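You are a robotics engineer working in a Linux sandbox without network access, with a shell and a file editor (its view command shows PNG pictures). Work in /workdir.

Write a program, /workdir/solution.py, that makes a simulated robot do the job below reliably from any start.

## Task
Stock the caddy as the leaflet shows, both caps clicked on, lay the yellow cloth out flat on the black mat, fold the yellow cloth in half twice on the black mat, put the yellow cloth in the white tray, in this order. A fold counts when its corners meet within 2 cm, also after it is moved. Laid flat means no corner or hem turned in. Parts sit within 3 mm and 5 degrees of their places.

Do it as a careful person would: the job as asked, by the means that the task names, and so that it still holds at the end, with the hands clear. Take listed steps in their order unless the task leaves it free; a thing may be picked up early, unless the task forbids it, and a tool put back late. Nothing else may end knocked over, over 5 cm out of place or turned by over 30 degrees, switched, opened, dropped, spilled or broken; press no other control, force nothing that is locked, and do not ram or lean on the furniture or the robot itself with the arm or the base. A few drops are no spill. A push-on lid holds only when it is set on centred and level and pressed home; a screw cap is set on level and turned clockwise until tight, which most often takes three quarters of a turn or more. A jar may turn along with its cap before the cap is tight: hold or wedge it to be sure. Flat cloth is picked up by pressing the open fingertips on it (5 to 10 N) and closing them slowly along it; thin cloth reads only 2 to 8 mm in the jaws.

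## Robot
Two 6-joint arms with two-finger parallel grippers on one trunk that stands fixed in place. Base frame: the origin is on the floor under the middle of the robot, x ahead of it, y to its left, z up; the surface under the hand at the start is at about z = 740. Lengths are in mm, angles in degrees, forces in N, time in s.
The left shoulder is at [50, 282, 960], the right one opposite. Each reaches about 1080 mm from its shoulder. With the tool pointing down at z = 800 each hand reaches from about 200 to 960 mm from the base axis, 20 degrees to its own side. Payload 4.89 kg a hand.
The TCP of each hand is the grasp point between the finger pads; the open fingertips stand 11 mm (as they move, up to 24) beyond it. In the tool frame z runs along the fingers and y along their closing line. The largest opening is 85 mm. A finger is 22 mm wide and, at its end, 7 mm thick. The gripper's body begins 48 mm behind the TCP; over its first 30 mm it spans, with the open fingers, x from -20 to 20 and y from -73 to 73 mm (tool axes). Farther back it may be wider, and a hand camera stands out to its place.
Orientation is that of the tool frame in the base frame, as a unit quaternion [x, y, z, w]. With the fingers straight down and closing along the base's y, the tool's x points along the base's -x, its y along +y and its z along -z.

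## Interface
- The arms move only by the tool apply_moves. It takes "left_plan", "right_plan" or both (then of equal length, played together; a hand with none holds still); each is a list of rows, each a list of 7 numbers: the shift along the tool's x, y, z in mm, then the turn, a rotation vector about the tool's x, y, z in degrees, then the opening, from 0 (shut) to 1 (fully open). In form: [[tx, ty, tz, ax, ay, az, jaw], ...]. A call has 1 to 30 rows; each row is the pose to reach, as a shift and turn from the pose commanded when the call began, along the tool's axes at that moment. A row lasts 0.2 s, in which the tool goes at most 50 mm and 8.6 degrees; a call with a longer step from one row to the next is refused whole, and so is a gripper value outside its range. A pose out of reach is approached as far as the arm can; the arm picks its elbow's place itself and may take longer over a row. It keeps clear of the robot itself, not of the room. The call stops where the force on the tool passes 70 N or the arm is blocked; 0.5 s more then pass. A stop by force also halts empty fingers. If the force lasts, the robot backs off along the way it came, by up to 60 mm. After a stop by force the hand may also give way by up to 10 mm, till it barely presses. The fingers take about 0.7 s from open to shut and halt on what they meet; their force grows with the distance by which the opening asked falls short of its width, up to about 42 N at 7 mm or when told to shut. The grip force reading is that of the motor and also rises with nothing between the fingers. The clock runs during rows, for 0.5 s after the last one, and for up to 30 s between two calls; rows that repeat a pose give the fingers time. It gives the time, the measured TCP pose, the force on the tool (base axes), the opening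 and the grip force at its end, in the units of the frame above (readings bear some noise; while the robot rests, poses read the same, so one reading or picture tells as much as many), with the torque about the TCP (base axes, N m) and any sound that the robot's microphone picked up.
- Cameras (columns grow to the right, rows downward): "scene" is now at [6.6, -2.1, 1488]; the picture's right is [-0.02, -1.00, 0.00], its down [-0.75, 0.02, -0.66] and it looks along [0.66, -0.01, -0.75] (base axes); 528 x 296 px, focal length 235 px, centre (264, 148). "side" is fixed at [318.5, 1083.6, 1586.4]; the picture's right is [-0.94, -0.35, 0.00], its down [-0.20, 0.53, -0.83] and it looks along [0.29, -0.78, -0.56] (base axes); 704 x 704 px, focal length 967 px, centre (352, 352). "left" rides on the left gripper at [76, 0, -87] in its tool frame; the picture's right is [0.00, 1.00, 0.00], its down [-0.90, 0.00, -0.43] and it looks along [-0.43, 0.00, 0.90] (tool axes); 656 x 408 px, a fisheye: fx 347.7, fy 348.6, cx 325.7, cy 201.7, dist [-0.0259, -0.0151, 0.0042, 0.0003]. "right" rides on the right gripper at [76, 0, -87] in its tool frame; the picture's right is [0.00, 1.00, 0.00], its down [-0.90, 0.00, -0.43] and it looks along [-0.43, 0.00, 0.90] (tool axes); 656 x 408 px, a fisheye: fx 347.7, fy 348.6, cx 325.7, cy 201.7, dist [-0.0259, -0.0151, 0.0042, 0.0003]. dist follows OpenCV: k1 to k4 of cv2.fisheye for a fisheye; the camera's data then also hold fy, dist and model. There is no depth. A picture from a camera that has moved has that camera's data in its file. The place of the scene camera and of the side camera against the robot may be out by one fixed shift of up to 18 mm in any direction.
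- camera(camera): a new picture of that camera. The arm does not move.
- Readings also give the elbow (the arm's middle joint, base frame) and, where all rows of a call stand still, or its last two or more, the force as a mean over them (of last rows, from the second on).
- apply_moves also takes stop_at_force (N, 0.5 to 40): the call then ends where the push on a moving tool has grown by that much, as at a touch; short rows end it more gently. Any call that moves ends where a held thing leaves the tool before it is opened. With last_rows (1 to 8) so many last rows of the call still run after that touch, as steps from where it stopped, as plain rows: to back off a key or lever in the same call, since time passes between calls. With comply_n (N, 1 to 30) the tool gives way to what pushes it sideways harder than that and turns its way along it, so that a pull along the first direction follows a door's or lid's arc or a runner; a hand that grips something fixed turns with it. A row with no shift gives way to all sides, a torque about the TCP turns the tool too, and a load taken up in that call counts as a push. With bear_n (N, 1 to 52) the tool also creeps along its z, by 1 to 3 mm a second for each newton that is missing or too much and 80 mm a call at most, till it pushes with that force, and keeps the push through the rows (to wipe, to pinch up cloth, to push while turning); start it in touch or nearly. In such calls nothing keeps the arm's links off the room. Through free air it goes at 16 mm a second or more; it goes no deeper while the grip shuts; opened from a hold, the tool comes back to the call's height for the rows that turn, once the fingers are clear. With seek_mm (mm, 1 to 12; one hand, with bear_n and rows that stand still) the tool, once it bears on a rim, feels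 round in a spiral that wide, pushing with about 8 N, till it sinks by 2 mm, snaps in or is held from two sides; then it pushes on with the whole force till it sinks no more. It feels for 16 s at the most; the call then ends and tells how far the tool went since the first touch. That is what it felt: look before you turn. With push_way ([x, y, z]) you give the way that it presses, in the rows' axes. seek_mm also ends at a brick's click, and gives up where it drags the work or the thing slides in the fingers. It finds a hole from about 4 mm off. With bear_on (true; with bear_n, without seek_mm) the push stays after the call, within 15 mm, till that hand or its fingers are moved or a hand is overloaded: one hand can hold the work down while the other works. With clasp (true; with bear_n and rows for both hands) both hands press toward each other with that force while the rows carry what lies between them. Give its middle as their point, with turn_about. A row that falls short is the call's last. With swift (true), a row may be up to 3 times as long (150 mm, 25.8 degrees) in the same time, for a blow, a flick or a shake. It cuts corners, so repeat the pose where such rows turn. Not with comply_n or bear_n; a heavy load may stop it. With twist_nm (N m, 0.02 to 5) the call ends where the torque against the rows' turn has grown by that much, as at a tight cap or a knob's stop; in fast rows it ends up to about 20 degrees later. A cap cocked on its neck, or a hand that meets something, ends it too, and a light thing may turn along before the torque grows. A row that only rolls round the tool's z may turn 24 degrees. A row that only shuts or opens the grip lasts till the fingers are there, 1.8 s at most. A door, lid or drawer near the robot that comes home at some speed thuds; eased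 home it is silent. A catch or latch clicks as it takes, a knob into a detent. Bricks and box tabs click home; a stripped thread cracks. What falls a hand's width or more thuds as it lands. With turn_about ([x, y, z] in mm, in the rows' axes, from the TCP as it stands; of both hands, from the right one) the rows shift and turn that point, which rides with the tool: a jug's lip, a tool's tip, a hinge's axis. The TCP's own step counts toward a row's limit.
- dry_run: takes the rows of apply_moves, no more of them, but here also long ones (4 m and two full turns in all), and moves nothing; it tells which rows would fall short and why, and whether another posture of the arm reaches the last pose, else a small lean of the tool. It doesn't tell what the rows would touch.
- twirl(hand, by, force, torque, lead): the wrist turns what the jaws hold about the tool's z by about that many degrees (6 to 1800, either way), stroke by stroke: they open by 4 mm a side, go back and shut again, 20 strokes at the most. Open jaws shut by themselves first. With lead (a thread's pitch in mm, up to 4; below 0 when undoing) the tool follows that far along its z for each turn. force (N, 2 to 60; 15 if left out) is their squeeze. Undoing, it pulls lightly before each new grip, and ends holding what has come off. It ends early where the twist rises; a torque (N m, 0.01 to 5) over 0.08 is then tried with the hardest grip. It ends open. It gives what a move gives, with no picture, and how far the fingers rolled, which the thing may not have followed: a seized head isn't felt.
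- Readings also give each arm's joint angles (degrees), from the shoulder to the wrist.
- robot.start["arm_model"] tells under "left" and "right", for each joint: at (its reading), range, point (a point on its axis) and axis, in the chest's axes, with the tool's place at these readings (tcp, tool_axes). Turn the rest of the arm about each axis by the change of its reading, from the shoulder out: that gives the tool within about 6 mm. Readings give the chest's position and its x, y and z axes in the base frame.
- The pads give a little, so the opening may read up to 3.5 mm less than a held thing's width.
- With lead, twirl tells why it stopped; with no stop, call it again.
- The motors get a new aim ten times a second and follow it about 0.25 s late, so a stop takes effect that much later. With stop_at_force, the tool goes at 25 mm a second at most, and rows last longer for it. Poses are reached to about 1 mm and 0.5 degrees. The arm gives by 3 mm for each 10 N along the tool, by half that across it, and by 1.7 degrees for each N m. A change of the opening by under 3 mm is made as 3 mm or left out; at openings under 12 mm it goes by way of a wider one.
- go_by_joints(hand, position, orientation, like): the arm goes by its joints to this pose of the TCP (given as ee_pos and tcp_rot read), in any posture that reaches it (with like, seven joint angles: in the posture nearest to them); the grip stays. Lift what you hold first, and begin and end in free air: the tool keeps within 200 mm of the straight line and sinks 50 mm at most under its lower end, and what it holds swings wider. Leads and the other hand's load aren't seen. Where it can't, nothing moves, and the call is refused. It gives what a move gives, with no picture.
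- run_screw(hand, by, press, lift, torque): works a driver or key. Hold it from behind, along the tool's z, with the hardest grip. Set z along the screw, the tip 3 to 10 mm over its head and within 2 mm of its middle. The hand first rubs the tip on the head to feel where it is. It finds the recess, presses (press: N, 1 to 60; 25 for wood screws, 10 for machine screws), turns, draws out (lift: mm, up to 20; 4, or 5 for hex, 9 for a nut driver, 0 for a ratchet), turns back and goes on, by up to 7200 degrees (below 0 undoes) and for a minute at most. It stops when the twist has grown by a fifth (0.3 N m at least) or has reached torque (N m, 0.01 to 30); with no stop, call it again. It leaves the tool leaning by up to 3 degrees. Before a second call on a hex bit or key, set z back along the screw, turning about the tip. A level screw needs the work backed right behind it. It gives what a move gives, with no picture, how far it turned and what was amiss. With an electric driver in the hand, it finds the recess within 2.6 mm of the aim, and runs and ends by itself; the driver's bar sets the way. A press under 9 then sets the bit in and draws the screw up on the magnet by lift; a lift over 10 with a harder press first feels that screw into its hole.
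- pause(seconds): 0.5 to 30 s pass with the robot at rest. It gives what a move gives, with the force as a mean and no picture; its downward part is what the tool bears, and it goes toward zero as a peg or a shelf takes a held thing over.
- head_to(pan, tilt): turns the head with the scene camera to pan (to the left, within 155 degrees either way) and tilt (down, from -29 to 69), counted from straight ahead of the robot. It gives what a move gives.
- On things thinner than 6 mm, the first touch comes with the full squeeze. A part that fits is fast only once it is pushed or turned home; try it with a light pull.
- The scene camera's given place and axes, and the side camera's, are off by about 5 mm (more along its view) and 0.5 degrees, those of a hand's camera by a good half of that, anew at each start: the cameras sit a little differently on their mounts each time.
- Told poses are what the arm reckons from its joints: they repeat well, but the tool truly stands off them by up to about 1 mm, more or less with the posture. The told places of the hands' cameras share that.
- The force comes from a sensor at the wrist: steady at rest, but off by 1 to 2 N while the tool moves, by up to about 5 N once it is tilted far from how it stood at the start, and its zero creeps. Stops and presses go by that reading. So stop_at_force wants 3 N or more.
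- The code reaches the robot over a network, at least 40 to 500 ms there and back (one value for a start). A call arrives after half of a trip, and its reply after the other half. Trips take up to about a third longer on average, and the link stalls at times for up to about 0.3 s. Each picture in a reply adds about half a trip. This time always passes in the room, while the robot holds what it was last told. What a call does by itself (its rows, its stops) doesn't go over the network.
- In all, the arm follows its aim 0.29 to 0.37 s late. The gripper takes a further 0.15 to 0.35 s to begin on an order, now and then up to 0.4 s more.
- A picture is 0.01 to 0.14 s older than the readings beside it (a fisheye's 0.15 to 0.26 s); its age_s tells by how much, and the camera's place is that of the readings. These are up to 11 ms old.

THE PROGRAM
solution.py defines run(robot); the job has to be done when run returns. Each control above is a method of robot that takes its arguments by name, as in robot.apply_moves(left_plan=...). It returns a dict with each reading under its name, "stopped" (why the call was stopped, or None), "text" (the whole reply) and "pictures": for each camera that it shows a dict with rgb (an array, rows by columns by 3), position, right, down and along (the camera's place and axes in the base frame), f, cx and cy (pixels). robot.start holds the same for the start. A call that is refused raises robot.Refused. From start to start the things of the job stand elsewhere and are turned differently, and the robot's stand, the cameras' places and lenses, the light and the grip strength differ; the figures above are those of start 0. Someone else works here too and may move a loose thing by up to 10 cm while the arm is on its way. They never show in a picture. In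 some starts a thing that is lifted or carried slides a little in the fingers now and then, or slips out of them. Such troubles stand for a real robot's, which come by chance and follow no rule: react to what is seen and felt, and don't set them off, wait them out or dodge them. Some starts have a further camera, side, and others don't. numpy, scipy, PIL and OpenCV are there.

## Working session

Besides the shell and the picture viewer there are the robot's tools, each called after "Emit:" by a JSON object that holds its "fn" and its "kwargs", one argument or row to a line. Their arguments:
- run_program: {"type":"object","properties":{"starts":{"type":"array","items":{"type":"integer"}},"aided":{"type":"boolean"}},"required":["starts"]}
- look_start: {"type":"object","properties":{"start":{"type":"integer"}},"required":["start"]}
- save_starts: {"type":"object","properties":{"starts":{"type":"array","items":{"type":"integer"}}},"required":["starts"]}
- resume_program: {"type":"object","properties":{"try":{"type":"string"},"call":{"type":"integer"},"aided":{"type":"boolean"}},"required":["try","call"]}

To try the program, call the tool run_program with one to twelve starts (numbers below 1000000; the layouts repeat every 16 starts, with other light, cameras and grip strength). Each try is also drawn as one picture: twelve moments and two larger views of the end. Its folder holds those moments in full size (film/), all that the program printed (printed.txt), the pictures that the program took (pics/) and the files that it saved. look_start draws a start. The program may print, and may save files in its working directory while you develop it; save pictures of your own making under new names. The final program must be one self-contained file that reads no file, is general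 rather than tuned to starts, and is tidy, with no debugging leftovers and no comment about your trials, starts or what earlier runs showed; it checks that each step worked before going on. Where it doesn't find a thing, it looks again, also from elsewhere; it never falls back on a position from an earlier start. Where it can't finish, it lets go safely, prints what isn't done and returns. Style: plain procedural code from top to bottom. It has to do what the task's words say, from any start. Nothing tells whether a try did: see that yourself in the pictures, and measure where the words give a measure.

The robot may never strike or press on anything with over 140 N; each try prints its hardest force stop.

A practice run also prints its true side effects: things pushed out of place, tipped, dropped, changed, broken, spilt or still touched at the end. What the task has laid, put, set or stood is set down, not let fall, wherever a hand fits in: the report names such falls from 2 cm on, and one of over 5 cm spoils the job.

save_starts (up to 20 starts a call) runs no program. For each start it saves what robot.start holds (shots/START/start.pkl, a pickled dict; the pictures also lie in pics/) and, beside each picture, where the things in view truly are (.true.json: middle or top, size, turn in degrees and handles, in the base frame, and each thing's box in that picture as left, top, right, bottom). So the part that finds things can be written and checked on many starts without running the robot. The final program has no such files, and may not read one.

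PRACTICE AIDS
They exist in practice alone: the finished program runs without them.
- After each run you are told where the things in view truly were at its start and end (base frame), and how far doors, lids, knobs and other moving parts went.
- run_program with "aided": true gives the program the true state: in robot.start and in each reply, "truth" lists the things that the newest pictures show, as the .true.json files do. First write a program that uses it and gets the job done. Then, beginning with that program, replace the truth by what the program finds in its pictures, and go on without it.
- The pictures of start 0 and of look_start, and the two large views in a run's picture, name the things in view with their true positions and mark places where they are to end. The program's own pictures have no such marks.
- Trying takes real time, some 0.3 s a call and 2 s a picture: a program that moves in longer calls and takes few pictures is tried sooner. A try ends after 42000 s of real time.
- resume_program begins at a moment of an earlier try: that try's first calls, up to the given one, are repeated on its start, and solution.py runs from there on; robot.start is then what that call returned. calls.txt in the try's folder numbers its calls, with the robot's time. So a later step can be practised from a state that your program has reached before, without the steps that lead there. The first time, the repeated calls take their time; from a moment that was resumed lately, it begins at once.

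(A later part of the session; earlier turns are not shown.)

```bash
cd /workdir && ls && wc -l src/*.py && cat src/a_head.py src/b_motion.py
```

```text
M17.pkl
build.py
crop.py
dev.py
e.sh
ed.py
ex.py
fake.py
kin.py
lg.sh
lib0.py
lst.py
m0.npy
mk.py
mont.py
om.py
pics
pk.py
pst.py
runs
sh.sh
shots
solution.py
src
src_old1
src_old2
src_old3
start0
summ.py
sv.py
t1.py
t10.py
t11.py
t12.py
t13.py
t2.py
t3.py
t4.py
t5.py
t6.py
t7.py
t8.py
t9.py
top.py
tr.py
v
x_cloth.py
x_drop.py
x_e1.py
x_edge.py
x_flip.py
x_lib.py
x_mid.py
x_p2.py
x_tmp.py
  100 src/a_head.py
   79 src/b_motion.py
  274 src/c_vision.py
  152 src/d_parts.py
  348 src/e_caddy.py
  158 src/f_outline.py
  150 src/g_handle.py
  185 src/h_spread.py
  237 src/i_fold.py
   17 src/x_main.py
   54 src/z_debug.py
 1754 total
"""Stock the cleaning caddy, then lay the yellow cloth flat, fold it twice and put it in the tray."""
import cv2
import numpy as np
from scipy.optimize import least_squares
from scipy.spatial.transform import Rotation

TABLE = 740.0
MAT = 742.0
UP = np.array([0.0, 0.0, 1.0])
HANDS = ("left", "right")
SIDE = {"left": 1, "right": -1}
ARM_BASE = {hand: np.array([60.0, 420.0 * side]) for hand, side in SIDE.items()}
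WRIST_OFFSET = 133.0
FULL = 85.0  # widest opening of the jaws
CAMERA = np.array([76.0, 0.0, -87.0])  # place of a hand's camera in its tool frame

now = {}    # the latest readings
asked = {}  # the opening last asked of each hand, mm
mount = {}  # how each hand's camera sits off its told place: shift in mm, turn in degrees
neutral = {}  # the mat's colour in each hand's camera, which all other colours are judged against


class Stuck(Exception):
    """A step of the job can't be finished."""


# ---------------------------------------------------------------- geometry

def unit(v):
    v = np.asarray(v, float)
    return v / np.maximum(np.linalg.norm(v, axis=-1, keepdims=True), 1e-9)


def length(v):
    return np.linalg.norm(v, axis=-1)


def heading(v):
    return np.degrees(np.arctan2(v[1], v[0]))


def toward(angle):
    a = np.radians(angle)
    return np.stack([np.cos(a), np.sin(a)], -1)


def wrap(angle, period=360):
    return (angle + period / 2) % period - period / 2


def at(xy, z):
    """Points with the given plan position at height z."""
    xy = np.asarray(xy, float)[..., :2]
    return np.concatenate([xy, np.broadcast_to(z, xy.shape[:-1])[..., None]], -1)


def turn(rotvec):
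    return Rotation.from_rotvec(np.array(rotvec, float), degrees=True).as_matrix()


def rotvec(matrix):
    return Rotation.from_matrix(matrix).as_rotvec(degrees=True)


def swing(a, b):
    """The shortest turn that takes direction a to direction b."""
    axis = np.cross(a, b)
    return turn(unit(axis) * np.degrees(np.arctan2(length(axis), np.dot(a, b))))


def down(yaw, pitch=0.0):
    """Tool pointing down. Its camera looks toward yaw, and a negative pitch leans the fingers that way."""
    return turn(UP * yaw) @ turn([0, pitch, 0]) @ np.diag([-1.0, 1.0, -1.0])


def middle_yaw(hand, place):
    """The yaw at which the wrist is in the middle of its range when the tool points down at this place."""
    out = np.asarray(place)[:2] - ARM_BASE[hand]
    return heading(out) + SIDE[hand] * np.degrees(np.arcsin(min(1, WRIST_OFFSET / length(out))))


def lean_and_yaw(hand, place, axes):
    lean = swing(-UP, axes[:, 2])
    middle = middle_yaw(hand, place)
    return np.r_[rotvec(lean), middle + wrap(heading(-(lean.T @ axes)[:, 0]) - middle)]


def overreach(hand, place, pointing=-UP):
    """By how much a place of the TCP, with the fingers pointing this way, is out of reach."""
    return length(place - 265 * (pointing + UP) - at(ARM_BASE[hand], 670)) - 912


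def tip(opening):
    """How far the fingertips stand beyond the TCP."""
    return np.sqrt(57.15 ** 2 - (opening / 2 - 5.8) ** 2) - 32.8


def ramp(value, zero, one):
    return np.clip((value - zero) / (one - zero), 0, 1)


# ---------------------------------------------------------------- moving

def pose(hand, readings=now):
    return np.array(readings[hand + "_ee_pos"], float), Rotation.from_quat(readings[hand + "_tcp_rot"]).as_matrix()


def note(reply):
    now.clear()
    now.update(reply)


def fell_short(reply):
    return any("approached as far" in key for key in reply)


def as_rows(path, place, axes):
    return [[*map(float, (p - place) @ axes), *map(float, rotvec(axes.T @ a)), float(w / FULL)] for p, a, w in path]


def play(robot, paths, **options):
    """Run one path of (place, axes, opening) a hand. True if it ran to its end."""
    for first in range(0, len(next(iter(paths.values()))), 30):
        plans = {hand + "_plan": as_rows(path[first:first + 30], *(path[first - 1][:2] if first else pose(hand)))
                 for hand, path in paths.items()}
        asked.update({hand: path[:first + 30][-1][2] for hand, path in paths.items()})
        note(robot.apply_moves(**plans, **options))
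        if now["stopped"] or fell_short(now):
            return False
    return True


def go_through(robot, ways, step=45, ease=1, settle=0, **options):
    """Take each hand through its list of goals (place, axes, opening); what is None or left out stays as it is."""
    knots, openings = {}, dict(asked)
    for hand, goals in ways.items():
        state = [*pose(hand), asked[hand]]
        knots[hand] = []
        for goal in [(), *goals]:
            state = [old if new is None else new for old, new in zip(state, (*goal, None, None, None))]
            knots[hand].append(np.r_[state[0], lean_and_yaw(hand, *state[:2])])
        openings[hand] = state[2]
    spans = np.diff(list(knots.values()), axis=1)
    rows = np.maximum(length(spans[..., :3]) / step, (length(spans[..., 3:6]) + np.abs(spans[..., 6])) / 8.2).max(0)
    times = np.r_[0, np.cumsum(rows + 1e-6)]
    count = int(np.ceil(times[-1]))
    ticks = times[-1] * np.r_[np.cumsum(np.convolve(np.ones(count) / count, np.ones(ease) / ease)), np.ones(settle)]
    paths = {}
    for hand in ways:
        states = np.transpose([np.interp(ticks, times, column) for column in np.transpose(knots[hand])])
        paths[hand] = [(v[:3], turn(v[3:6]) @ down(v[6]), openings[hand]) for v in states]
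    return play(robot, paths, **options)


def go_all(robot, goals, **options):
    return go_through(robot, {hand: [goal] for hand, goal in goals.items()}, **options)


def go(robot, hand, place=None, axes=None, opening=None, **options):
    return go_all(robot, {hand: (place, axes, opening)}, **options)


def shift(robot, hand, by, **options):
    return go(robot, hand, pose(hand)[0] + by, **options)


def rise(robot, hands, z, **options):
    low = {hand: (at(pose(hand)[0], z),) for hand in hands if pose(hand)[0][2] < z - 3}
    return not low or go_all(robot, low, **options)


def jaws(robot, hands, opening):
    return play(robot, {hand: [(*pose(hand), opening)] for hand in hands})


def park(robot, hands):
    rise(robot, hands, 900)
    go_all(robot, {hand: ([430, 440 * SIDE[hand], 1000], down(0), FULL) for hand in hands})
```

```bash
cd /workdir && cat src/f_outline.py src/g_handle.py
```

```text
# ---------------------------------------------------------------- seeing the cloth

CLOTH = 290.0  # the length of its sides


def left_of(v):
    return np.stack([-v[..., 1], v[..., 0]], -1)


def area_of(outline):
    return cv2.contourArea(np.float32(outline), True)


def depth_in(outline, point):
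    """How far a point lies inside an outline; negative outside."""
    return cv2.pointPolygonTest(np.float32(outline), (float(point[0]), float(point[1])), True)


def trace_outline(views, low, high, z=MAT + 2):
    """The cloth's outline in plan, anticlockwise with a point every 2 mm, and whether all of it was in view."""
    grid = at(plan_grid(low, high, 1.5), z)
    seen = sum(shown(view, grid) for view in views)
    weights = [shown(view, grid) * unit(view["position"] - grid)[..., 2] ** 16 for view in views]
    yellow = sum(w * colour_at(view, "yellow", grid) for w, view in zip(weights, views)) / (sum(weights) + 1e-12)
    blobs = cv2.findContours(np.uint8(cv2.GaussianBlur(yellow, (0, 0), 0.7).T > 0.5), cv2.RETR_EXTERNAL, cv2.CHAIN_APPROX_NONE)[0]
    cells = max(blobs, key=cv2.contourArea)[:, 0] if blobs else None
    if cells is None or cv2.contourArea(cells) < 900:
        return None, False
    whole = (cv2.erode(np.uint8(seen > 0.5), np.ones((7, 7)))[tuple(cells.T)] == 0).sum() < 4
    points = np.mean([np.roll(grid[tuple(cells.T)][:, :2], k, 0) for k in (-1, 0, 1)], 0)
    points = points if area_of(points) > 0 else points[::-1]
    along = np.r_[0, np.cumsum(length(np.diff(points, axis=0)))]
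    return np.transpose([np.interp(np.arange(0, along[-1], 2), along, column) for column in points.T]), whole


def see_cloth(robot, mat, hand="right"):
    """The cloth's outline, from as many views as it takes to see all of it."""
    views, outline = [], None
    for x, y, pitch in ((-170, 50 * SIDE[hand], 5), (-10, 70 * SIDE[hand], 0), (50, -330, -12), (-170, -330, 5), (-60, 150, -10)):
        if hand == "right" or y > -200:
            rise(robot, [hand], 900)
            views.append(look_from(robot, hand, at(on_mat(mat, x, y), 1170), 0, pitch))
            outline, whole = trace_outline(views, mat[0][:2] - [330, 600], mat[0][:2] + [560, 450])
            if whole and len(views) > 1:
                break
    if outline is None:
        raise Stuck("the yellow cloth was not found")
    trace("outline", len(views), whole, area_of(outline) / CLOTH ** 2, in_mat(mat, outline).min(0), in_mat(mat, outline).max(0))
    keep("outline", (views, outline))
    return outline


def corners_of(outline):
    """The outline's sharp corners: their index, place, the ways of the sides before and after, and their angle."""
    before, after = np.roll(outline, 18, 0) - outline, np.roll(outline, -18, 0) - outline
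    angles = (heading(before.T) - heading(after.T)) % 360
    sharpest = angles <= np.min([np.roll(angles, k) for k in range(-12, 13)], 0)
    corners = []
    for i in np.flatnonzero(sharpest & (angles < 128)):
        sides = [outline[(i + way * np.arange(6, 31)) % len(outline)] for way in (-1, 1)]
        back, ahead = (unit(side[-8:].mean(0) - side[:8].mean(0)) for side in sides)
        corners.append(dict(index=i, place=outline[i], back=back, ahead=ahead, angle=(heading(back) - heading(ahead)) % 360))
    return corners


def stretch_of(outline, first, last):
    return outline[np.arange(first, first + (last - first) % len(outline) + 1) % len(outline)]


def bow_of(points):
    """How far a stretch of outline strays from the straight line between its ends."""
    return np.abs((points - points[0]) @ left_of(unit(points[-1] - points[0]))).max()


def whole_hems(outline):
    """The stretches of the outline that look like a whole hem: their two corners, and how far they are from perfect."""
    corners, hems = corners_of(outline), []
    for a, b in zip(corners, corners[1:] + corners[:1]):
        span = length(b["place"] - a["place"])
        if CLOTH - 50 < span < CLOTH + 14:
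            bow = bow_of(stretch_of(outline, a["index"], b["index"]))
            flaw = abs(span - CLOTH) / 40 + bow / 30 + (abs(a["angle"] - 90) + abs(b["angle"] - 90)) / 40
            if flaw < 2.2:
                hems.append((a, b, flaw))
    return hems


def quad_of(outline):
    """The corners, anticlockwise, of the four-sided figure whose sides best follow the outline."""
    corners = cv2.boxPoints(cv2.minAreaRect(np.float32(outline))).astype(float)
    corners = corners if area_of(corners) > 0 else corners[::-1]
    ends = [length(outline - corner).argmin() for corner in corners]
    lines = []
    for k in range(4):
        side = stretch_of(outline, ends[k], ends[(k + 1) % 4])
        if len(side) < 20:
            return corners
        way, point = cv2.fitLine(np.float32(side[4:-4]), cv2.DIST_HUBER, 0, 0.01, 0.01).reshape(2, 2)
        lines.append(np.r_[left_of(way), -left_of(way) @ point])
    meets = np.cross(np.roll(lines, 1, 0), lines)
    return meets[:, :2] / meets[:, 2:] if np.abs(meets[:, 2]).min() > 0.5 else corners


def quad_toward(outline, way):
    """The outline's four corners, anticlockwise, beginning with the two that lie farthest back along a way."""
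    quad = quad_of(outline)
    return np.roll(quad, -((quad + np.roll(quad, -1, 0)) @ way).argmin(), 0)


def sides_of(quad):
    return length(np.roll(quad, -1, 0) - quad)


def nearest_on(outline, point):
    return outline[length(outline - point).argmin()]


def turned_in(outline):
    """Where corners and hems fall short of the outline's four-sided figure: how far, the place, and the way outward."""
    quad, flaws = quad_of(outline), []
    for a, b in zip(quad, np.roll(quad, -1, 0)):
        flaws.append((-depth_in(outline, a), a, unit(a - quad.mean(0))))
        worst = min(np.linspace(a, b, 21)[4:-4], key=lambda point: depth_in(outline, point))
        flaws.append((-depth_in(outline, worst), worst, left_of(unit(a - b))))
    trace("flat?", area_of(outline) / CLOTH ** 2, sides_of(quad), np.array([flaw[0] for flaw in flaws[1::2]]), np.array([flaw[0] for flaw in flaws[::2]]))
    return [flaw for flaw in flaws if flaw[0] > 8.5]


def on_the_mat(mat, outline):
    return outside_box(in_mat(mat, outline), *MAT_HALF).max() < -3


def lies_flat(outline):
    """Whether the whole cloth is spread out, with no corner or hem turned in."""
    return area_of(outline) > 0.96 * CLOTH ** 2 and sides_of(quad_of(outline)).min() > CLOTH - 10 and not turned_in(outline)


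def lies_folded(outline, folds):
    """Whether the outline is that of the cloth folded in half so often. Layers that are askew make it too large."""
    quad = quad_of(outline)
    halves = CLOTH / 2 + 3
    surplus = np.sort(sides_of(quad)) - [halves, halves, *[CLOTH if folds == 1 else halves] * 2]
    ragged = max(abs(depth_in(quad, point)) for point in outline)
    blunt = max(-depth_in(outline, corner) for corner in quad)
    trace("folded?", folds, surplus, ragged, blunt)
    return -12 < surplus.min() and surplus.max() < 14 and ragged < 12 and blunt < 16


def still_there(view, outline, place):
    """Whether the cloth near a place still lies as the outline has it."""
    spots = plan_grid(place[:2] - 70, place[:2] + 71, 10).reshape(-1, 2)
    depths = np.array([depth_in(outline, spot) for spot in spots])
    telling = (np.abs(depths) > 12) & (shown(view, at(spots, MAT)) > 0.9)
    agree = ((colour_at(view, "yellow", at(spots, MAT)) > 0.4) == (depths > 0))[telling]
    trace("still there", agree.mean(), len(agree))
    return agree.sum() >= 0.8 * len(agree)


# ---------------------------------------------------------------- handling the cloth

TRAY_HALF = 102.5
TRAY_RIM = 764.0
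BITE = 32.0  # how much of a hem is gathered into the jaws


def tray_pattern(xy):
    out = outside_box(xy, TRAY_HALF, TRAY_HALF)
    return np.where((out > -30) & (out < 12), -np.sign(out), 0)


def tray_in(views, near):
    """The middle of the tray's rim and its axes, or None if the views don't show it near that place."""
    spot, yaw, score = match_plan(views, "white", TRAY_RIM, near - 280, near + 280, tray_pattern, 170, range(-44, 46, 2), 3)
    trace("tray", spot, yaw, score)
    return (at(spot, TRAY_RIM), turn(UP * yaw)) if score > 0.5 else None


def find_tray(robot, mat):
    for x, y in ((-70, -365), (-130, -440), (20, -300)):
        spot = on_mat(mat, x, y)
        for _ in range(2):
            rise(robot, ["right"], 900)
            tray = tray_in([look_from(robot, "right", at(spot, 1120), 0, 22)], spot)
            if tray is None:
                break
            if length(tray[0][:2] - spot) < 50:
                return tray
            spot = tray[0][:2]
    raise Stuck("the white tray was not found")


def off_caddy(room, points):
    return outside_box(in_mat(room["caddy"], points), *CADDY_HALF)


def awkwardness(room, hand, points):
    """How far points lie out of a hand's reach, off the table or too near to what stands on it."""
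    x, y = in_mat(room["mat"], points).T
    off_rim = np.abs(outside_box(in_mat(room["tray"], points), TRAY_HALF, TRAY_HALF))
    limits = [overreach(hand, at(points, 840)), -MAT_HALF[0] + 12 - x, x - np.where(y > -330, 220, 300), -480 - y,
              4 * (30 - off_rim), 4 * (60 - off_caddy(room, points))]
    return np.maximum(limits, 0).sum(0)


def fingertips(hand):
    place, axes = pose(hand)
    return place + axes[:, 2] * tip(0)


def tips_at(point, yaw, lean=(0.0, 0.0)):
    """The pose with the shut fingertips at a point and the hand leaning toward lean, whose length is in degrees."""
    axes = turn(at(left_of(np.asarray(lean, float)), 0)) @ down(yaw)
    return point - axes[:, 2] * tip(0), axes


def grip_at(room, anchor, outward, liked=50):
    """A way to set the fingers on the cloth: the inner one at anchor, the outer one outward of it, and the yaw."""
    yaw = liked + wrap(heading(outward) + 90 - liked, 180)
    room_for_camera = [off_caddy(room, anchor + 20 * outward + side * CAMERA[0] * toward(yaw)) for side in (-1, 1)]
    return anchor, outward, yaw + 180 * (room_for_camera[0] < min(35, room_for_camera[1]))


def stance(grip, opening, z, drop):
    """The goal that has the inner fingertip over the grip's anchor at height z, and the outer one lower by drop."""
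    anchor, outward, yaw = grip
    axes = tips_at(np.zeros(3), yaw, outward * np.degrees(drop / max(opening + 7, 23)))[1]
    return at(anchor, z) - axes[:, 2] * tip(opening) + axes[:, 1] * np.sign(axes[:2, 1] @ outward) * opening / 2, axes, opening


def hover(robot, grips, opening, drop):
    """Bring the fingers down to just over the cloth. True if nothing was in the way."""
    high = 900 if any(length(pose(hand)[0][:2] - grip[0]) > 90 for hand, grip in grips.items()) else 830
    rise(robot, grips, high)
    ways = {hand: [stance(grip, opening, z, drop) for z in (high - 25, high - 35, MAT + 50)] for hand, grip in grips.items()}
    if not go_through(robot, ways, settle=1):
        return False
    go_all(robot, {hand: stance(grip, opening, MAT + 12, drop) for hand, grip in grips.items()}, step=5, stop_at_force=6)
    return all(pose(hand)[0][2] - tip(opening) < MAT + 18 for hand in grips)


def work_fingers(robot, grips, openings, drop):
    """Press the fingers on the cloth and take them through these openings, while the inner ones stay in their places."""
    first = openings[0]
    play(robot, {hand: [(*pose(hand), first)] * 9 for hand in grips}, bear_n=7)
    levels = {hand: pose(hand)[0][2] - stance(grip, first, 0, drop)[0][2] for hand, grip in grips.items()}
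    trace("levels", np.array(list(levels.values())) - MAT)
    play(robot, {hand: [stance(grip, opening, levels[hand], drop) for opening in openings] for hand, grip in grips.items()}, bear_n=7)


def has_cloth(hand):
    return asked[hand] == 0 and now[hand + "_width"] > 0.4


def pinch(robot, outline, grips, opening=BITE + 10, drop=0.5):
    """Gather the cloth outward of each anchor into the jaws. True if all hands then hold it."""
    todo = grips
    for _ in range(2):
        if not hover(robot, todo, opening, drop):
            return False
        if todo is grips and not all(still_there(look(robot, hand), outline, grip[0]) for hand, grip in grips.items()):
            return False
        work_fingers(robot, todo, [*np.linspace(opening, 12, int(opening / 6)), 0, 0, 0, 0], drop)
        go_all(robot, {hand: (pose(hand)[0] + 12 * UP,) for hand in todo}, step=5)
        keep("shot", [look(robot, hand) for hand in todo])
        todo = {hand: (anchor - 8 * outward, outward, yaw) for hand, (anchor, outward, yaw) in todo.items() if not has_cloth(hand)}
        opening += 12
        if not todo:
            break
    return all(has_cloth(hand) for hand in grips)


def lift_off(robot, hands, z=830):
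    """Raise open hands clear of the cloth. Cloth that drops off a finger stops the move, which is then taken up again."""
    for _ in range(3):
        if rise(robot, hands, z, step=20):
            break


def iron(robot, grips, widest):
    """Hold the cloth with the inner fingers and smooth it outward with the outer ones."""
    if hover(robot, grips, 12, -1.3):
        work_fingers(robot, grips, np.linspace(12, widest, int(widest / 6)), -1.3)
    lift_off(robot, grips)
    keep("shot", [look(robot, hand) for hand in grips])


def through(stations):
    """The way of each hand through stations that give the goals of both."""
    return {hand: [station[hand] for station in stations] for hand in HANDS}


def carry(robot, ways, **options):
    """Take the cloth through way points. True if the hands got there and still hold it."""
    return go_through(robot, ways, **options) and all(has_cloth(hand) for hand in ways)


def leave_cloth(robot, mat, hands):
    """Bring whatever cloth these hands hold down to the table, open them and lift them clear."""
    holding = [hand for hand in hands if has_cloth(hand)]
    if holding:
        over_table = {hand: pose(hand)[0] + mat[1][:, 0] * max(0, -195 - in_mat(mat, fingertips(hand))[0]) for hand in holding}
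        go_all(robot, {hand: (at(place, min(place[2], 860)),) for hand, place in over_table.items()}, ease=2)
        go_all(robot, {hand: (at(place, min(place[2], 790)),) for hand, place in over_table.items()}, step=5, stop_at_force=5)
    if any(asked[hand] == 0 for hand in hands):
        jaws(robot, hands, 50)
    lift_off(robot, hands, 900)
```

```bash
cd /workdir && cat src/h_spread.py src/i_fold.py src/x_main.py
```

```text
# ---------------------------------------------------------------- laying the cloth out

def middle_for_cloth(mat, caddy):
    """Where on the mat to lay the cloth: in easy reach of both hands and well away from the caddy."""
    caddy_y = in_mat(mat, [on_mat(caddy, x, 0) for x in (-CADDY_HALF[0], CADDY_HALF[0])])[:, 1].min()
    return np.clip(620 - mat[0][0], -60, 25), np.clip(caddy_y - 250, -70, -30)


def inward_at(outline, point):
    inward = unit(outline[length(outline - point) < 70].mean(0) - point)
    return inward if depth_in(outline, point + 40 * inward) > 8 else unit(outline.mean(0) - point)


def take_tip(robot, room, outline, hand, merit, liked=50, skip=0):
    """Pinch the top layer behind that point of the outline which has the most merit and is not awkward to get at.

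    skip: how many of the best points to pass over.
    """
    inward = np.array([inward_at(outline, point) for point in outline])
    awkward = awkwardness(room, hand, outline + (V["tip"] - 30) * inward)
    merit = merit - 3 * awkward
    for _ in range(skip):
        merit[length(outline - outline[merit.argmax()]) < 40] -= 150
    best = merit.argmax()
    trace("tip", in_mat(room["mat"], outline[best]), awkward[best])
    grip = grip_at(room, outline[best] + V["tip"] * inward[best], -inward[best], liked)
    return awkward[best] < 25 and pinch(robot, outline, {hand: grip}, 30, 0.3)


def lay_train(robot, mat):
    """Let the cloth hang from the right hand and drag it across the mat, so that it trails out straight."""
    far, near = on_mat(mat, 165, 50), on_mat(mat, -235, -200)
    lean = -45 * unit(far - ARM_BASE["right"])
    lift = [(at(pose("right")[0], 930) + at(lean, 0),), tips_at(at(on_mat(mat, 60, -120), MAT + 390), 0, lean),
            tips_at(at(far, MAT + 370), -40, lean)]
    drag = [tips_at(at((far + near) / 2, MAT + 130), -40), tips_at(at(near, MAT + 45), -40)]
    return carry(robot, {"right": lift}, step=35, ease=5, settle=2) and carry(robot, {"right": drag}, ease=2)


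def between_hands(room, span, yaw, x, z, lean=0.0):
    """Poses of both hands, side by side over the mat and leaning toward the robot."""
    mat, ahead = room["mat"], room["mat"][1][:2, 0]
    return {hand: tips_at(at(on_mat(mat, x, room["middle"][1] + side * span / 2), MAT + z), heading(ahead) + yaw, -lean * ahead)
            for hand, side in SIDE.items()}


def span_now():
    return length(fingertips("left") - fingertips("right"))


def carry_between(robot, room, span, yaw, stations, **options):
    return carry(robot, through([between_hands(room, span, yaw, *station) for station in stations]), **options)


def hang_between(robot, room, yaw):
    """Lift the cloth by both hands and swing it round till it hangs across the mat."""
    left, right = fingertips("left"), fingertips("right")
    first, last = heading(left - right), heading(room["mat"][1][:, 1])
    yaws = {hand: lean_and_yaw(hand, *pose(hand))[3] for hand in HANDS}
    ways = {hand: [] for hand in HANDS}
    for share, z in ((0, 70), (0.25, 180), (0.5, 250), (0.75, 300), (1, 320)):
        middle = (1 - share) * (left + right)[:2] / 2 + share * on_mat(room["mat"], *room["middle"])
        across = toward(first + share * wrap(last - first)) * (span_now() / 2 - 8 * np.sin(np.pi * share))
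        for hand, side in SIDE.items():
            ways[hand].append(tips_at(at(middle + side * across, MAT + z), (1 - share) * yaws[hand] + share * (last - 90 + yaw)))
    return carry(robot, ways, step=35, ease=4)


def drag_between(robot, room):
    """Draw the hanging cloth out, slacken it so that it forms no rope, and drag it over the mat toward the robot."""
    carry_between(robot, room, 330, 0, [(room["middle"][0], 320)], step=4, stop_at_force=3)
    keep("shot", robot.camera(camera="scene"))
    span = np.interp(span_now(), [0, 250, 330], [-10, 240, 285])
    trace("span", span_now())
    stations = [(170, 310, 20), (170, 240, 20), (50, 70), (-150, 45)]
    return all(has_cloth(hand) for hand in HANDS) and carry_between(robot, room, span, 0, stations, ease=3)


def open_out(robot, room):
    """From the right hand's hold on any part of the cloth, go hand over hand till it lies open enough to show a hem.

    What trails farthest behind the hands is a corner. Behind two opposite corners it is a neighbour of both,
    and behind two neighbours a whole hem trails.
    """
    mat = room["mat"]
    if not lay_train(robot, mat):
        return
    for k, (hand, holder) in enumerate([HANDS, HANDS[::-1]] * 3):
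        go(robot, hand, opening=FULL, settle=1)
        view = look_from(robot, hand, at(on_mat(mat, 10, -35 + 35 * SIDE[hand]), 1130), 0, 22)
        outline, _ = trace_outline([view], mat[0][:2] - [220, 300], mat[0][:2] + [280, 280])
        keep("outline", ([view], outline))
        if outline is None or (k > 0 and any(in_mat(mat, [a["place"], b["place"]])[:, 0].min() > -30 for a, b, _ in whole_hems(outline))):
            return
        apart = length(outline - fingertips(holder)[:2])
        merit = apart if k == 0 else in_mat(mat, outline)[:, 0] - np.maximum(apart - CLOTH + 10, 0)
        if not (apart.max() > 180 and take_tip(robot, room, outline, hand, merit - 1e4 * (apart < 170), -70 * SIDE[hand])
                and hang_between(robot, room, 0) and drag_between(robot, room)):
            return
        leave_cloth(robot, mat, [holder])


def lay_down(robot, room):
    """Lay the cloth that hangs by a hem down toward the robot, and sweep that hem out flat."""
    near, far = room["middle"][0] - CLOTH / 2, room["middle"][0] + CLOTH / 2
    stations = [(far + 45, 310, 20), (far + 45, 280, 20), (near + 80, 45), (near + 30, 7)]
    if carry_between(robot, room, span_now(), 90, stations, ease=3):
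        jaws(robot, HANDS, 50)
        sweep = [room["mat"][1] @ step for step in ((0, 0, -3), (-62, 0, -3), (-66, 0, 30))]
        go_through(robot, {hand: [(pose(hand)[0] + step,) for step in sweep] for hand in HANDS}, step=12)


def hem_grips(room, outline, left, right, outward, margins, liked):
    """Grips for both hands on the hem between two corners."""
    along = unit(left - right)
    points = left - margins[0] * along, right + margins[1] * along
    return {hand: grip_at(room, nearest_on(outline, point) - BITE * outward, outward, liked) for hand, point in zip(HANDS, points)}


def handy(room, grips):
    return all(awkwardness(room, hand, grip[0] + 20 * grip[1]) < 8 for hand, grip in grips.items())


def best_hem(room, outline):
    """Grips on the hem that promises most. The far one is liked best, for laying by it turns what is tucked under up."""
    if area_of(outline) > 0.88 * CLOTH ** 2:
        quad = quad_of(outline)
        short = [max(0, -depth_in(outline, corner)) for corner in quad]
        hems = [(quad[k - 1], quad[k], 1.3 * short[k - 1], 1.3 * short[k], (short[k - 1] + short[k]) / 80) for k in range(4)]
    else:
        hems = [(a["place"], b["place"], 0, 0, flaw) for a, b, flaw in whole_hems(outline)]
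    choices = []
    for a, b, short_a, short_b, flaw in hems:
        outward = left_of(unit(a - b))
        for left, right, shorts in ((a, b, (short_a, short_b)), (b, a, (short_b, short_a))):
            grips = hem_grips(room, outline, left, right, outward, np.clip(shorts, V["margin"], 45), heading(left - right))
            if -5 < heading(left - right) < 130 and handy(room, grips):
                choices.append((flaw - 0.5 * outward[0], grips))
    trace("hems", [round(float(hem[-1]), 2) for hem in hems], [round(float(choice[0]), 2) for choice in choices])
    return min(choices, key=lambda choice: choice[0])[1] if choices else None


def iron_out(robot, room, flaws):
    """Smooth out corners and hems that are turned in on top."""
    for short, place, outward in flaws:
        hand = min(HANDS, key=lambda hand: length(place - ARM_BASE[hand]))
        if awkwardness(room, hand, place - 15 * outward) == 0:
            park(robot, [other for other in HANDS if other != hand])
            iron(robot, {hand: grip_at(room, place - (2 * short + 28) * outward, outward)}, min(2 * short + 32, 70))


def spread_cloth(robot, room, outline):
    """Work on the cloth till it lies flat on the mat, ready to be folded. Gives its outline."""
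    mat = room["mat"]
    starts = lays = ironings = 0
    for _ in range(40):
        if lies_flat(outline) and on_the_mat(mat, outline) and plan_first_fold(room, outline):
            return outline
        flaws = turned_in(outline) if area_of(outline) > 0.88 * CLOTH ** 2 else []
        grips = best_hem(room, outline) if area_of(outline) > 0.4 * CLOTH ** 2 and lays < 5 else None
        if flaws and ironings == 0:
            trace("DO iron")
            iron_out(robot, room, flaws)
            ironings += 1
        elif grips:
            trace("DO hem")
            if pinch(robot, outline, grips) and hang_between(robot, room, 90):
                lay_down(robot, room)
            lays, ironings = lays + 1, 0
        else:
            trace("DO open")
            if take_tip(robot, room, outline, "right", length(outline - outline.mean(0)), skip=starts % 3):
                open_out(robot, room)
            starts, lays, ironings = starts + 1, 0, 0
        outline = stand_back(robot, mat)
    raise Stuck("the cloth could not be laid out flat")


def stand_back(robot, mat):
    """Let go of the cloth and see how it lies."""
    leave_cloth(robot, mat, HANDS)
    park(robot, ["left"])
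    return see_cloth(robot, mat)


# ---------------------------------------------------------------- the first fold

def plan_first_fold(room, outline):
    """Where the hands take the left hem and where they let it go on the right one. None if they can't reach."""
    far_left, near_left, near_right, far_right = quad_toward(outline, -room["mat"][1][:2, 1])
    way = unit(far_right + near_right - far_left - near_left)
    plans = [[hem_grips(room, outline, *corners[::order], outward, (V["in1"], V["in1"]), 0)
              for corners, outward in (((far_left, near_left), -way), ((far_right, near_right), way))] for order in (1, -1)]
    plan = min(plans, key=lambda plan: max(overreach(hand, at(grips[hand][0], MAT)) for grips in plan for hand in HANDS))
    trace("plan", [float(awkwardness(room, h, g[h][0] + 20 * g[h][1]).round()) for g in plan for h in HANDS])
    return plan if all(handy(room, grips) for grips in plan) else None


def arc(start, end):
    """Way points for fingertips that take a hem over, each with how far on the hand is with its change of lean."""
    return [(at((start + end - np.cos(a) * (end - start)) / 2, MAT + 10 + 70 * np.sin(a)), ramp(a, 0.7, 2.6))
            for a in np.linspace(0.35, np.pi, 9)]


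def turn_over(robot, ways):
    """Take the held hem over and let it go. True if all went well."""
    if not carry(robot, ways, step=25, ease=2, settle=1):
        return False
    keep("shot", [look(robot, hand) for hand in HANDS])
    jaws(robot, HANDS, 45)
    lift_off(robot, HANDS)
    return True


def first_fold(robot, room, outline):
    """The left hem goes onto the right one."""
    grips, ends = plan_first_fold(room, outline)
    ways = {hand: [tips_at(point, yaw, V["lean"] * share * way) for point, share in arc(grips[hand][0], end + V["over1"] * way)]
            for hand, (end, way, yaw) in ends.items()}
    if pinch(robot, outline, grips, drop=1.2) and turn_over(robot, ways):
        iron(robot, {hand: (end - 30 * way, way, yaw) for hand, (end, way, yaw) in ends.items()}, 68)
    return stand_back(robot, room["mat"])


# ---------------------------------------------------------------- taking folded cloth at the table's edge
# A pinch from above would crease the hems and could miss a layer, so the jaws take all layers by their faces.

TABLE_EDGE = -MAT_HALF[0] - 10  # in the mat's frame
OVERHANG = 32.0
DEPTH = 27.0  # how far the overhang goes into the jaws
TILT = 35.0  # how far the hands lean toward the robot to get under it
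TOW_POINT = 46.0  # how far inside its leading side the cloth is pressed when it is towed


def side_by_side(middle, yaw, lean):
    """Poses of both hands back to back, with their fingertips either side of a point, leaning back from yaw and a little apart."""
    left = at(toward(yaw + 90), 0)
    poses = {}
    for hand, side in SIDE.items():
        axes = turn(-lean * left) @ tips_at(middle, yaw - 90 * side, 6 * side * left[:2])[1]
        poses[hand] = middle + 50 * side * left - axes[:, 2] * tip(0), axes
    return poses


def cramped(poses):
    """Whether a wrist would come too near to its own shoulder."""
    return any(length((place - 265 * axes[:, 2])[:2] - ARM_BASE[hand]) < 290 for hand, (place, axes) in poses.items())


def tow(robot, outline, stations):
    """Press the fingertips on the cloth and slide it through these places and yaws, all its layers as one."""
    place, yaw = stations[0]
    grip = {"right": (place - 15 * toward(yaw + 90), toward(yaw + 90), yaw)}
    ready = hover(robot, grip, 30, 0) and still_there(look(robot, "right"), outline, place)
    if ready:
        play(robot, {"right": [(*pose("right"), 30)] * 9}, bear_n=6)
        z = pose("right")[0][2]
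        go_through(robot, {"right": [(at(place, z), down(yaw)) for place, yaw in stations[1:]]}, step=14, bear_n=6)
    lift_off(robot, ["right"])
    return ready


def tow_toward_edge(robot, mat, outline):
    """One tow of the cloth's near side to where both hands can get under it. False if it is there already."""
    ahead, left, yaw = mat[1][:2, 0], mat[1][:2, 1], heading(mat[1][:, 0])
    quad = quad_toward(outline, ahead)
    near, way = quad[:2].mean(0), left_of(unit(quad[0] - quad[1]))
    short = in_mat(mat, near)[0] - TABLE_EDGE + OVERHANG
    goal, skew = near - way * short / (way @ ahead), wrap(heading(-way) - yaw)
    aside = min((y for y in range(-400, 401, 5) if not cramped(side_by_side(at(goal + y * left, MAT), yaw, TILT))), key=abs)
    trace("edge", short, skew, aside)
    if abs(short) < 6 and abs(skew) < 8 and abs(aside) <= 10:
        return False
    if abs(aside) > 12 + short / 6:
        pin = quad.mean(0) + 25 * np.sign(aside) * left
        tow(robot, outline, [(pin, yaw + 90), (pin + (aside + 10 * np.sign(aside)) * left, yaw + 90)])
    else:
        swing_by = np.clip(skew, -4, 4) - skew
        pin = goal - TOW_POINT * way + aside * left
        swung = pin - left * np.radians(swing_by) * (75 + 0.4 * length(quad[3] - quad[0]))
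        tow(robot, outline, [(near - TOW_POINT * way, yaw), (pin, yaw), (swung, yaw + swing_by)])
    return True


def take_by_faces(robot, mat, outline):
    """Get a finger of each hand under the overhang, raise it and shut the jaws on it. True if both hands then hold it."""
    quad = quad_toward(outline, mat[1][:2, 0])
    hem, yaw = at(quad[:2].mean(0), MAT + 1), heading(quad[0] - quad[1]) - 90
    ahead = at(toward(yaw), 0)

    def under(raised, opening, offset=0.0):
        a = np.radians(raised)
        poses = side_by_side(hem + 36 * ((1 - np.cos(a)) * ahead + np.sin(a) * UP) + offset, yaw, TILT)
        return {hand: (place + axes @ [0, np.sign(axes[:, 1] @ ahead) * opening / 2, DEPTH + tip(0) - tip(opening)], axes, opening)
                for hand, (place, axes) in poses.items()}

    rise(robot, HANDS, 900)
    above = {hand: (place + 40 * SIDE[hand] * mat[1][:, 1], *rest) for hand, (place, *rest) in under(0, 70, 90 * ahead + 130 * UP).items()}
    if not (go_through(robot, through([above, under(0, 70, 45 * UP - 18 * ahead)]))
            and still_there(look(robot, "right"), outline, quad[1])):
        return False
    if not go_through(robot, through([under(0, 70, -18 * ahead), under(0, 70)]), step=5, stop_at_force=6):
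        go_through(robot, through([under(0, 70, 45 * UP - 18 * ahead)]), step=10)
        return False
    keep("shot", [look(robot, hand) for hand in HANDS])
    stations = [under(raised, 70) for raised in np.linspace(10, 90 - TILT, 6)]
    play(robot, through(stations + [under(90 - TILT, opening) for opening in [*np.linspace(64, 12, 9), 0, 0, 0, 0]]))
    keep("shot", [look(robot, hand) for hand in HANDS])
    return all(has_cloth(hand) for hand in HANDS)


def take_near_side(robot, mat, outline, folds):
    """Bring the folded cloth's near side over the table's edge and take it. Gives how the cloth lay, or None."""
    for _ in range(7):
        if not lies_folded(outline, folds):
            break
        if tow_toward_edge(robot, mat, outline):
            outline = see_cloth(robot, mat)
        elif take_by_faces(robot, mat, outline):
            return outline
        else:
            outline = stand_back(robot, mat)
    return None


def second_fold(robot, room, outline):
    """The near end goes onto the far one."""
    mat = room["mat"]
    outline = take_near_side(robot, mat, outline, 1)
    if outline is not None:
        quad = quad_toward(outline, mat[1][:2, 0])
        first, last = heading(quad[0] - quad[1]) - 90, heading(quad[3] - quad[2]) - 90
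        path = arc(quad[:2].mean(0) + DEPTH * toward(first), quad[2:].mean(0) - (DEPTH + 6 - V["over2"]) * toward(last))
        turn_over(robot, through([side_by_side(point, first + share * (last - first), TILT - share * (TILT + 15)) for point, share in path]))
    return stand_back(robot, mat)


# ---------------------------------------------------------------- putting the cloth in the tray

def turn_round(robot, room, outline):
    """Tow the folded cloth by its far side, where the hems lie, through a half turn and on to the table's edge.

    Gives its outline there, or None if it didn't follow.
    """
    mat, yaw = room["mat"], heading(room["mat"][1][:, 0])
    x, y = min(room["middle"][0], 0), room["middle"][1] - 5
    end = on_mat(mat, TABLE_EDGE - OVERHANG + TOW_POINT, y + 55)
    for _ in range(3):
        quad = quad_toward(outline, -toward(yaw))
        way = left_of(unit(quad[0] - quad[1]))
        bend = [(on_mat(mat, x, y) + 90 * toward(a) - 70 * toward(a + 90), a) for a in np.linspace(heading(way), yaw + 180, 13)]
        towed = tow(robot, outline, [(quad[:2].mean(0) - TOW_POINT * way, heading(way)), *bend, (end, yaw + 180)])
        outline = see_cloth(robot, mat)
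        if towed and length(outline.mean(0) - quad.mean(0)) > 20:
            return outline if depth_in(outline, end) > 15 else None
    return None


def over_tray(tray, x, z):
    """Poses of both hands over the tray. They lean toward the robot, which lengthens their reach, as far as there is room."""
    yaw = heading(tray[1][:, 0])
    lean = next((lean for lean in (25, 20, 15, 10, 5) if not cramped(side_by_side(at(on_mat(tray, -70, 0), MAT), yaw, lean))), 0)
    return side_by_side(at(on_mat(tray, x, 0), MAT + z), yaw, lean)


def hang_over_tray(robot, room):
    """Lift the cloth and bring it over the tray, wherever that is by then. True if it hangs there."""
    mat = room["mat"]
    held = (fingertips("left") + fingertips("right")) / 2
    lift = [side_by_side(held + mat[1] @ [x, 0, z], heading(mat[1][:, 0]), lean) for x, z, lean in ((25, 70, 25), (100, 175, 15))]
    if not carry(robot, through(lift), step=25, ease=3):
        return False
    keep("shot", [look(robot, hand) for hand in HANDS])
    for _ in range(3):
        if not carry(robot, through([over_tray(room["tray"], 30, 185)]), step=25, ease=4, settle=2):
            return False
        before = room["tray"]
        room["tray"] = tray_in([look(robot, hand) for hand in HANDS], before[0][:2]) or before
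        if length(room["tray"][0] - before[0]) < 15:
            break
    return True


def put_away(robot, room, outline):
    """Take the folded cloth by its hems, let it hang, and lay it into the tray with its crease first."""
    mat = room["mat"]
    room["tray"] = find_tray(robot, mat)
    outline = turn_round(robot, room, outline)
    if outline is not None and take_near_side(robot, mat, outline, 2) is not None and hang_over_tray(robot, room):
        laying = [over_tray(room["tray"], x, z) for x, z in ((74, 160), (74, 120), (8, 82), (-25, 44), (-37, 14))]
        if carry(robot, through(laying), step=15, ease=3):
            jaws(robot, HANDS, 36)
            away = [room["tray"][1] @ [x, 0, z] for x, z in ((-20, 3), (-30, 30), (-10, 90))]
            go_through(robot, {hand: [(pose(hand)[0] + step,) for step in away] for hand in HANDS}, step=10)
    return stand_back(robot, mat)


def in_tray(tray, outline):
    return outside_box(in_mat(tray, outline), TRAY_HALF, TRAY_HALF).max() < -1


def fold_and_put_away(robot, mat, caddy):
    """Each step is judged by how the cloth lies after it. After a spoilt one the cloth is laid out afresh."""
    room = dict(mat=mat, caddy=caddy, tray=find_tray(robot, mat), middle=middle_for_cloth(mat, caddy))
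    outline = see_cloth(robot, mat)
    for _ in range(8):
        outline = spread_cloth(robot, room, outline)
        trace("DO fold1")
        outline = first_fold(robot, room, outline)
        if not (lies_folded(outline, 1) and on_the_mat(mat, outline)):
            continue
        trace("DO fold2")
        outline = second_fold(robot, room, outline)
        if not (lies_folded(outline, 2) and on_the_mat(mat, outline)):
            continue
        trace("DO tray")
        outline = put_away(robot, room, outline)
        if lies_folded(outline, 2) and in_tray(room["tray"], outline):
            return
    raise Stuck("the cloth could not be folded and put in the tray")


def run(robot):
    note(robot.start)
    for hand in HANDS:
        asked[hand], mount[hand] = FULL, np.zeros(6)
    try:
        park(robot, ["right"])
        mat = find_mat(robot, "left")
        caddy = stock_caddy(robot, mat)
        park(robot, ["left"])
        find_mat(robot, "right")
        fold_and_put_away(robot, mat, caddy)
        park(robot, HANDS)
        print("Done.")
    except (Stuck, robot.Refused) as trouble:
        print("Not done:", trouble)
```

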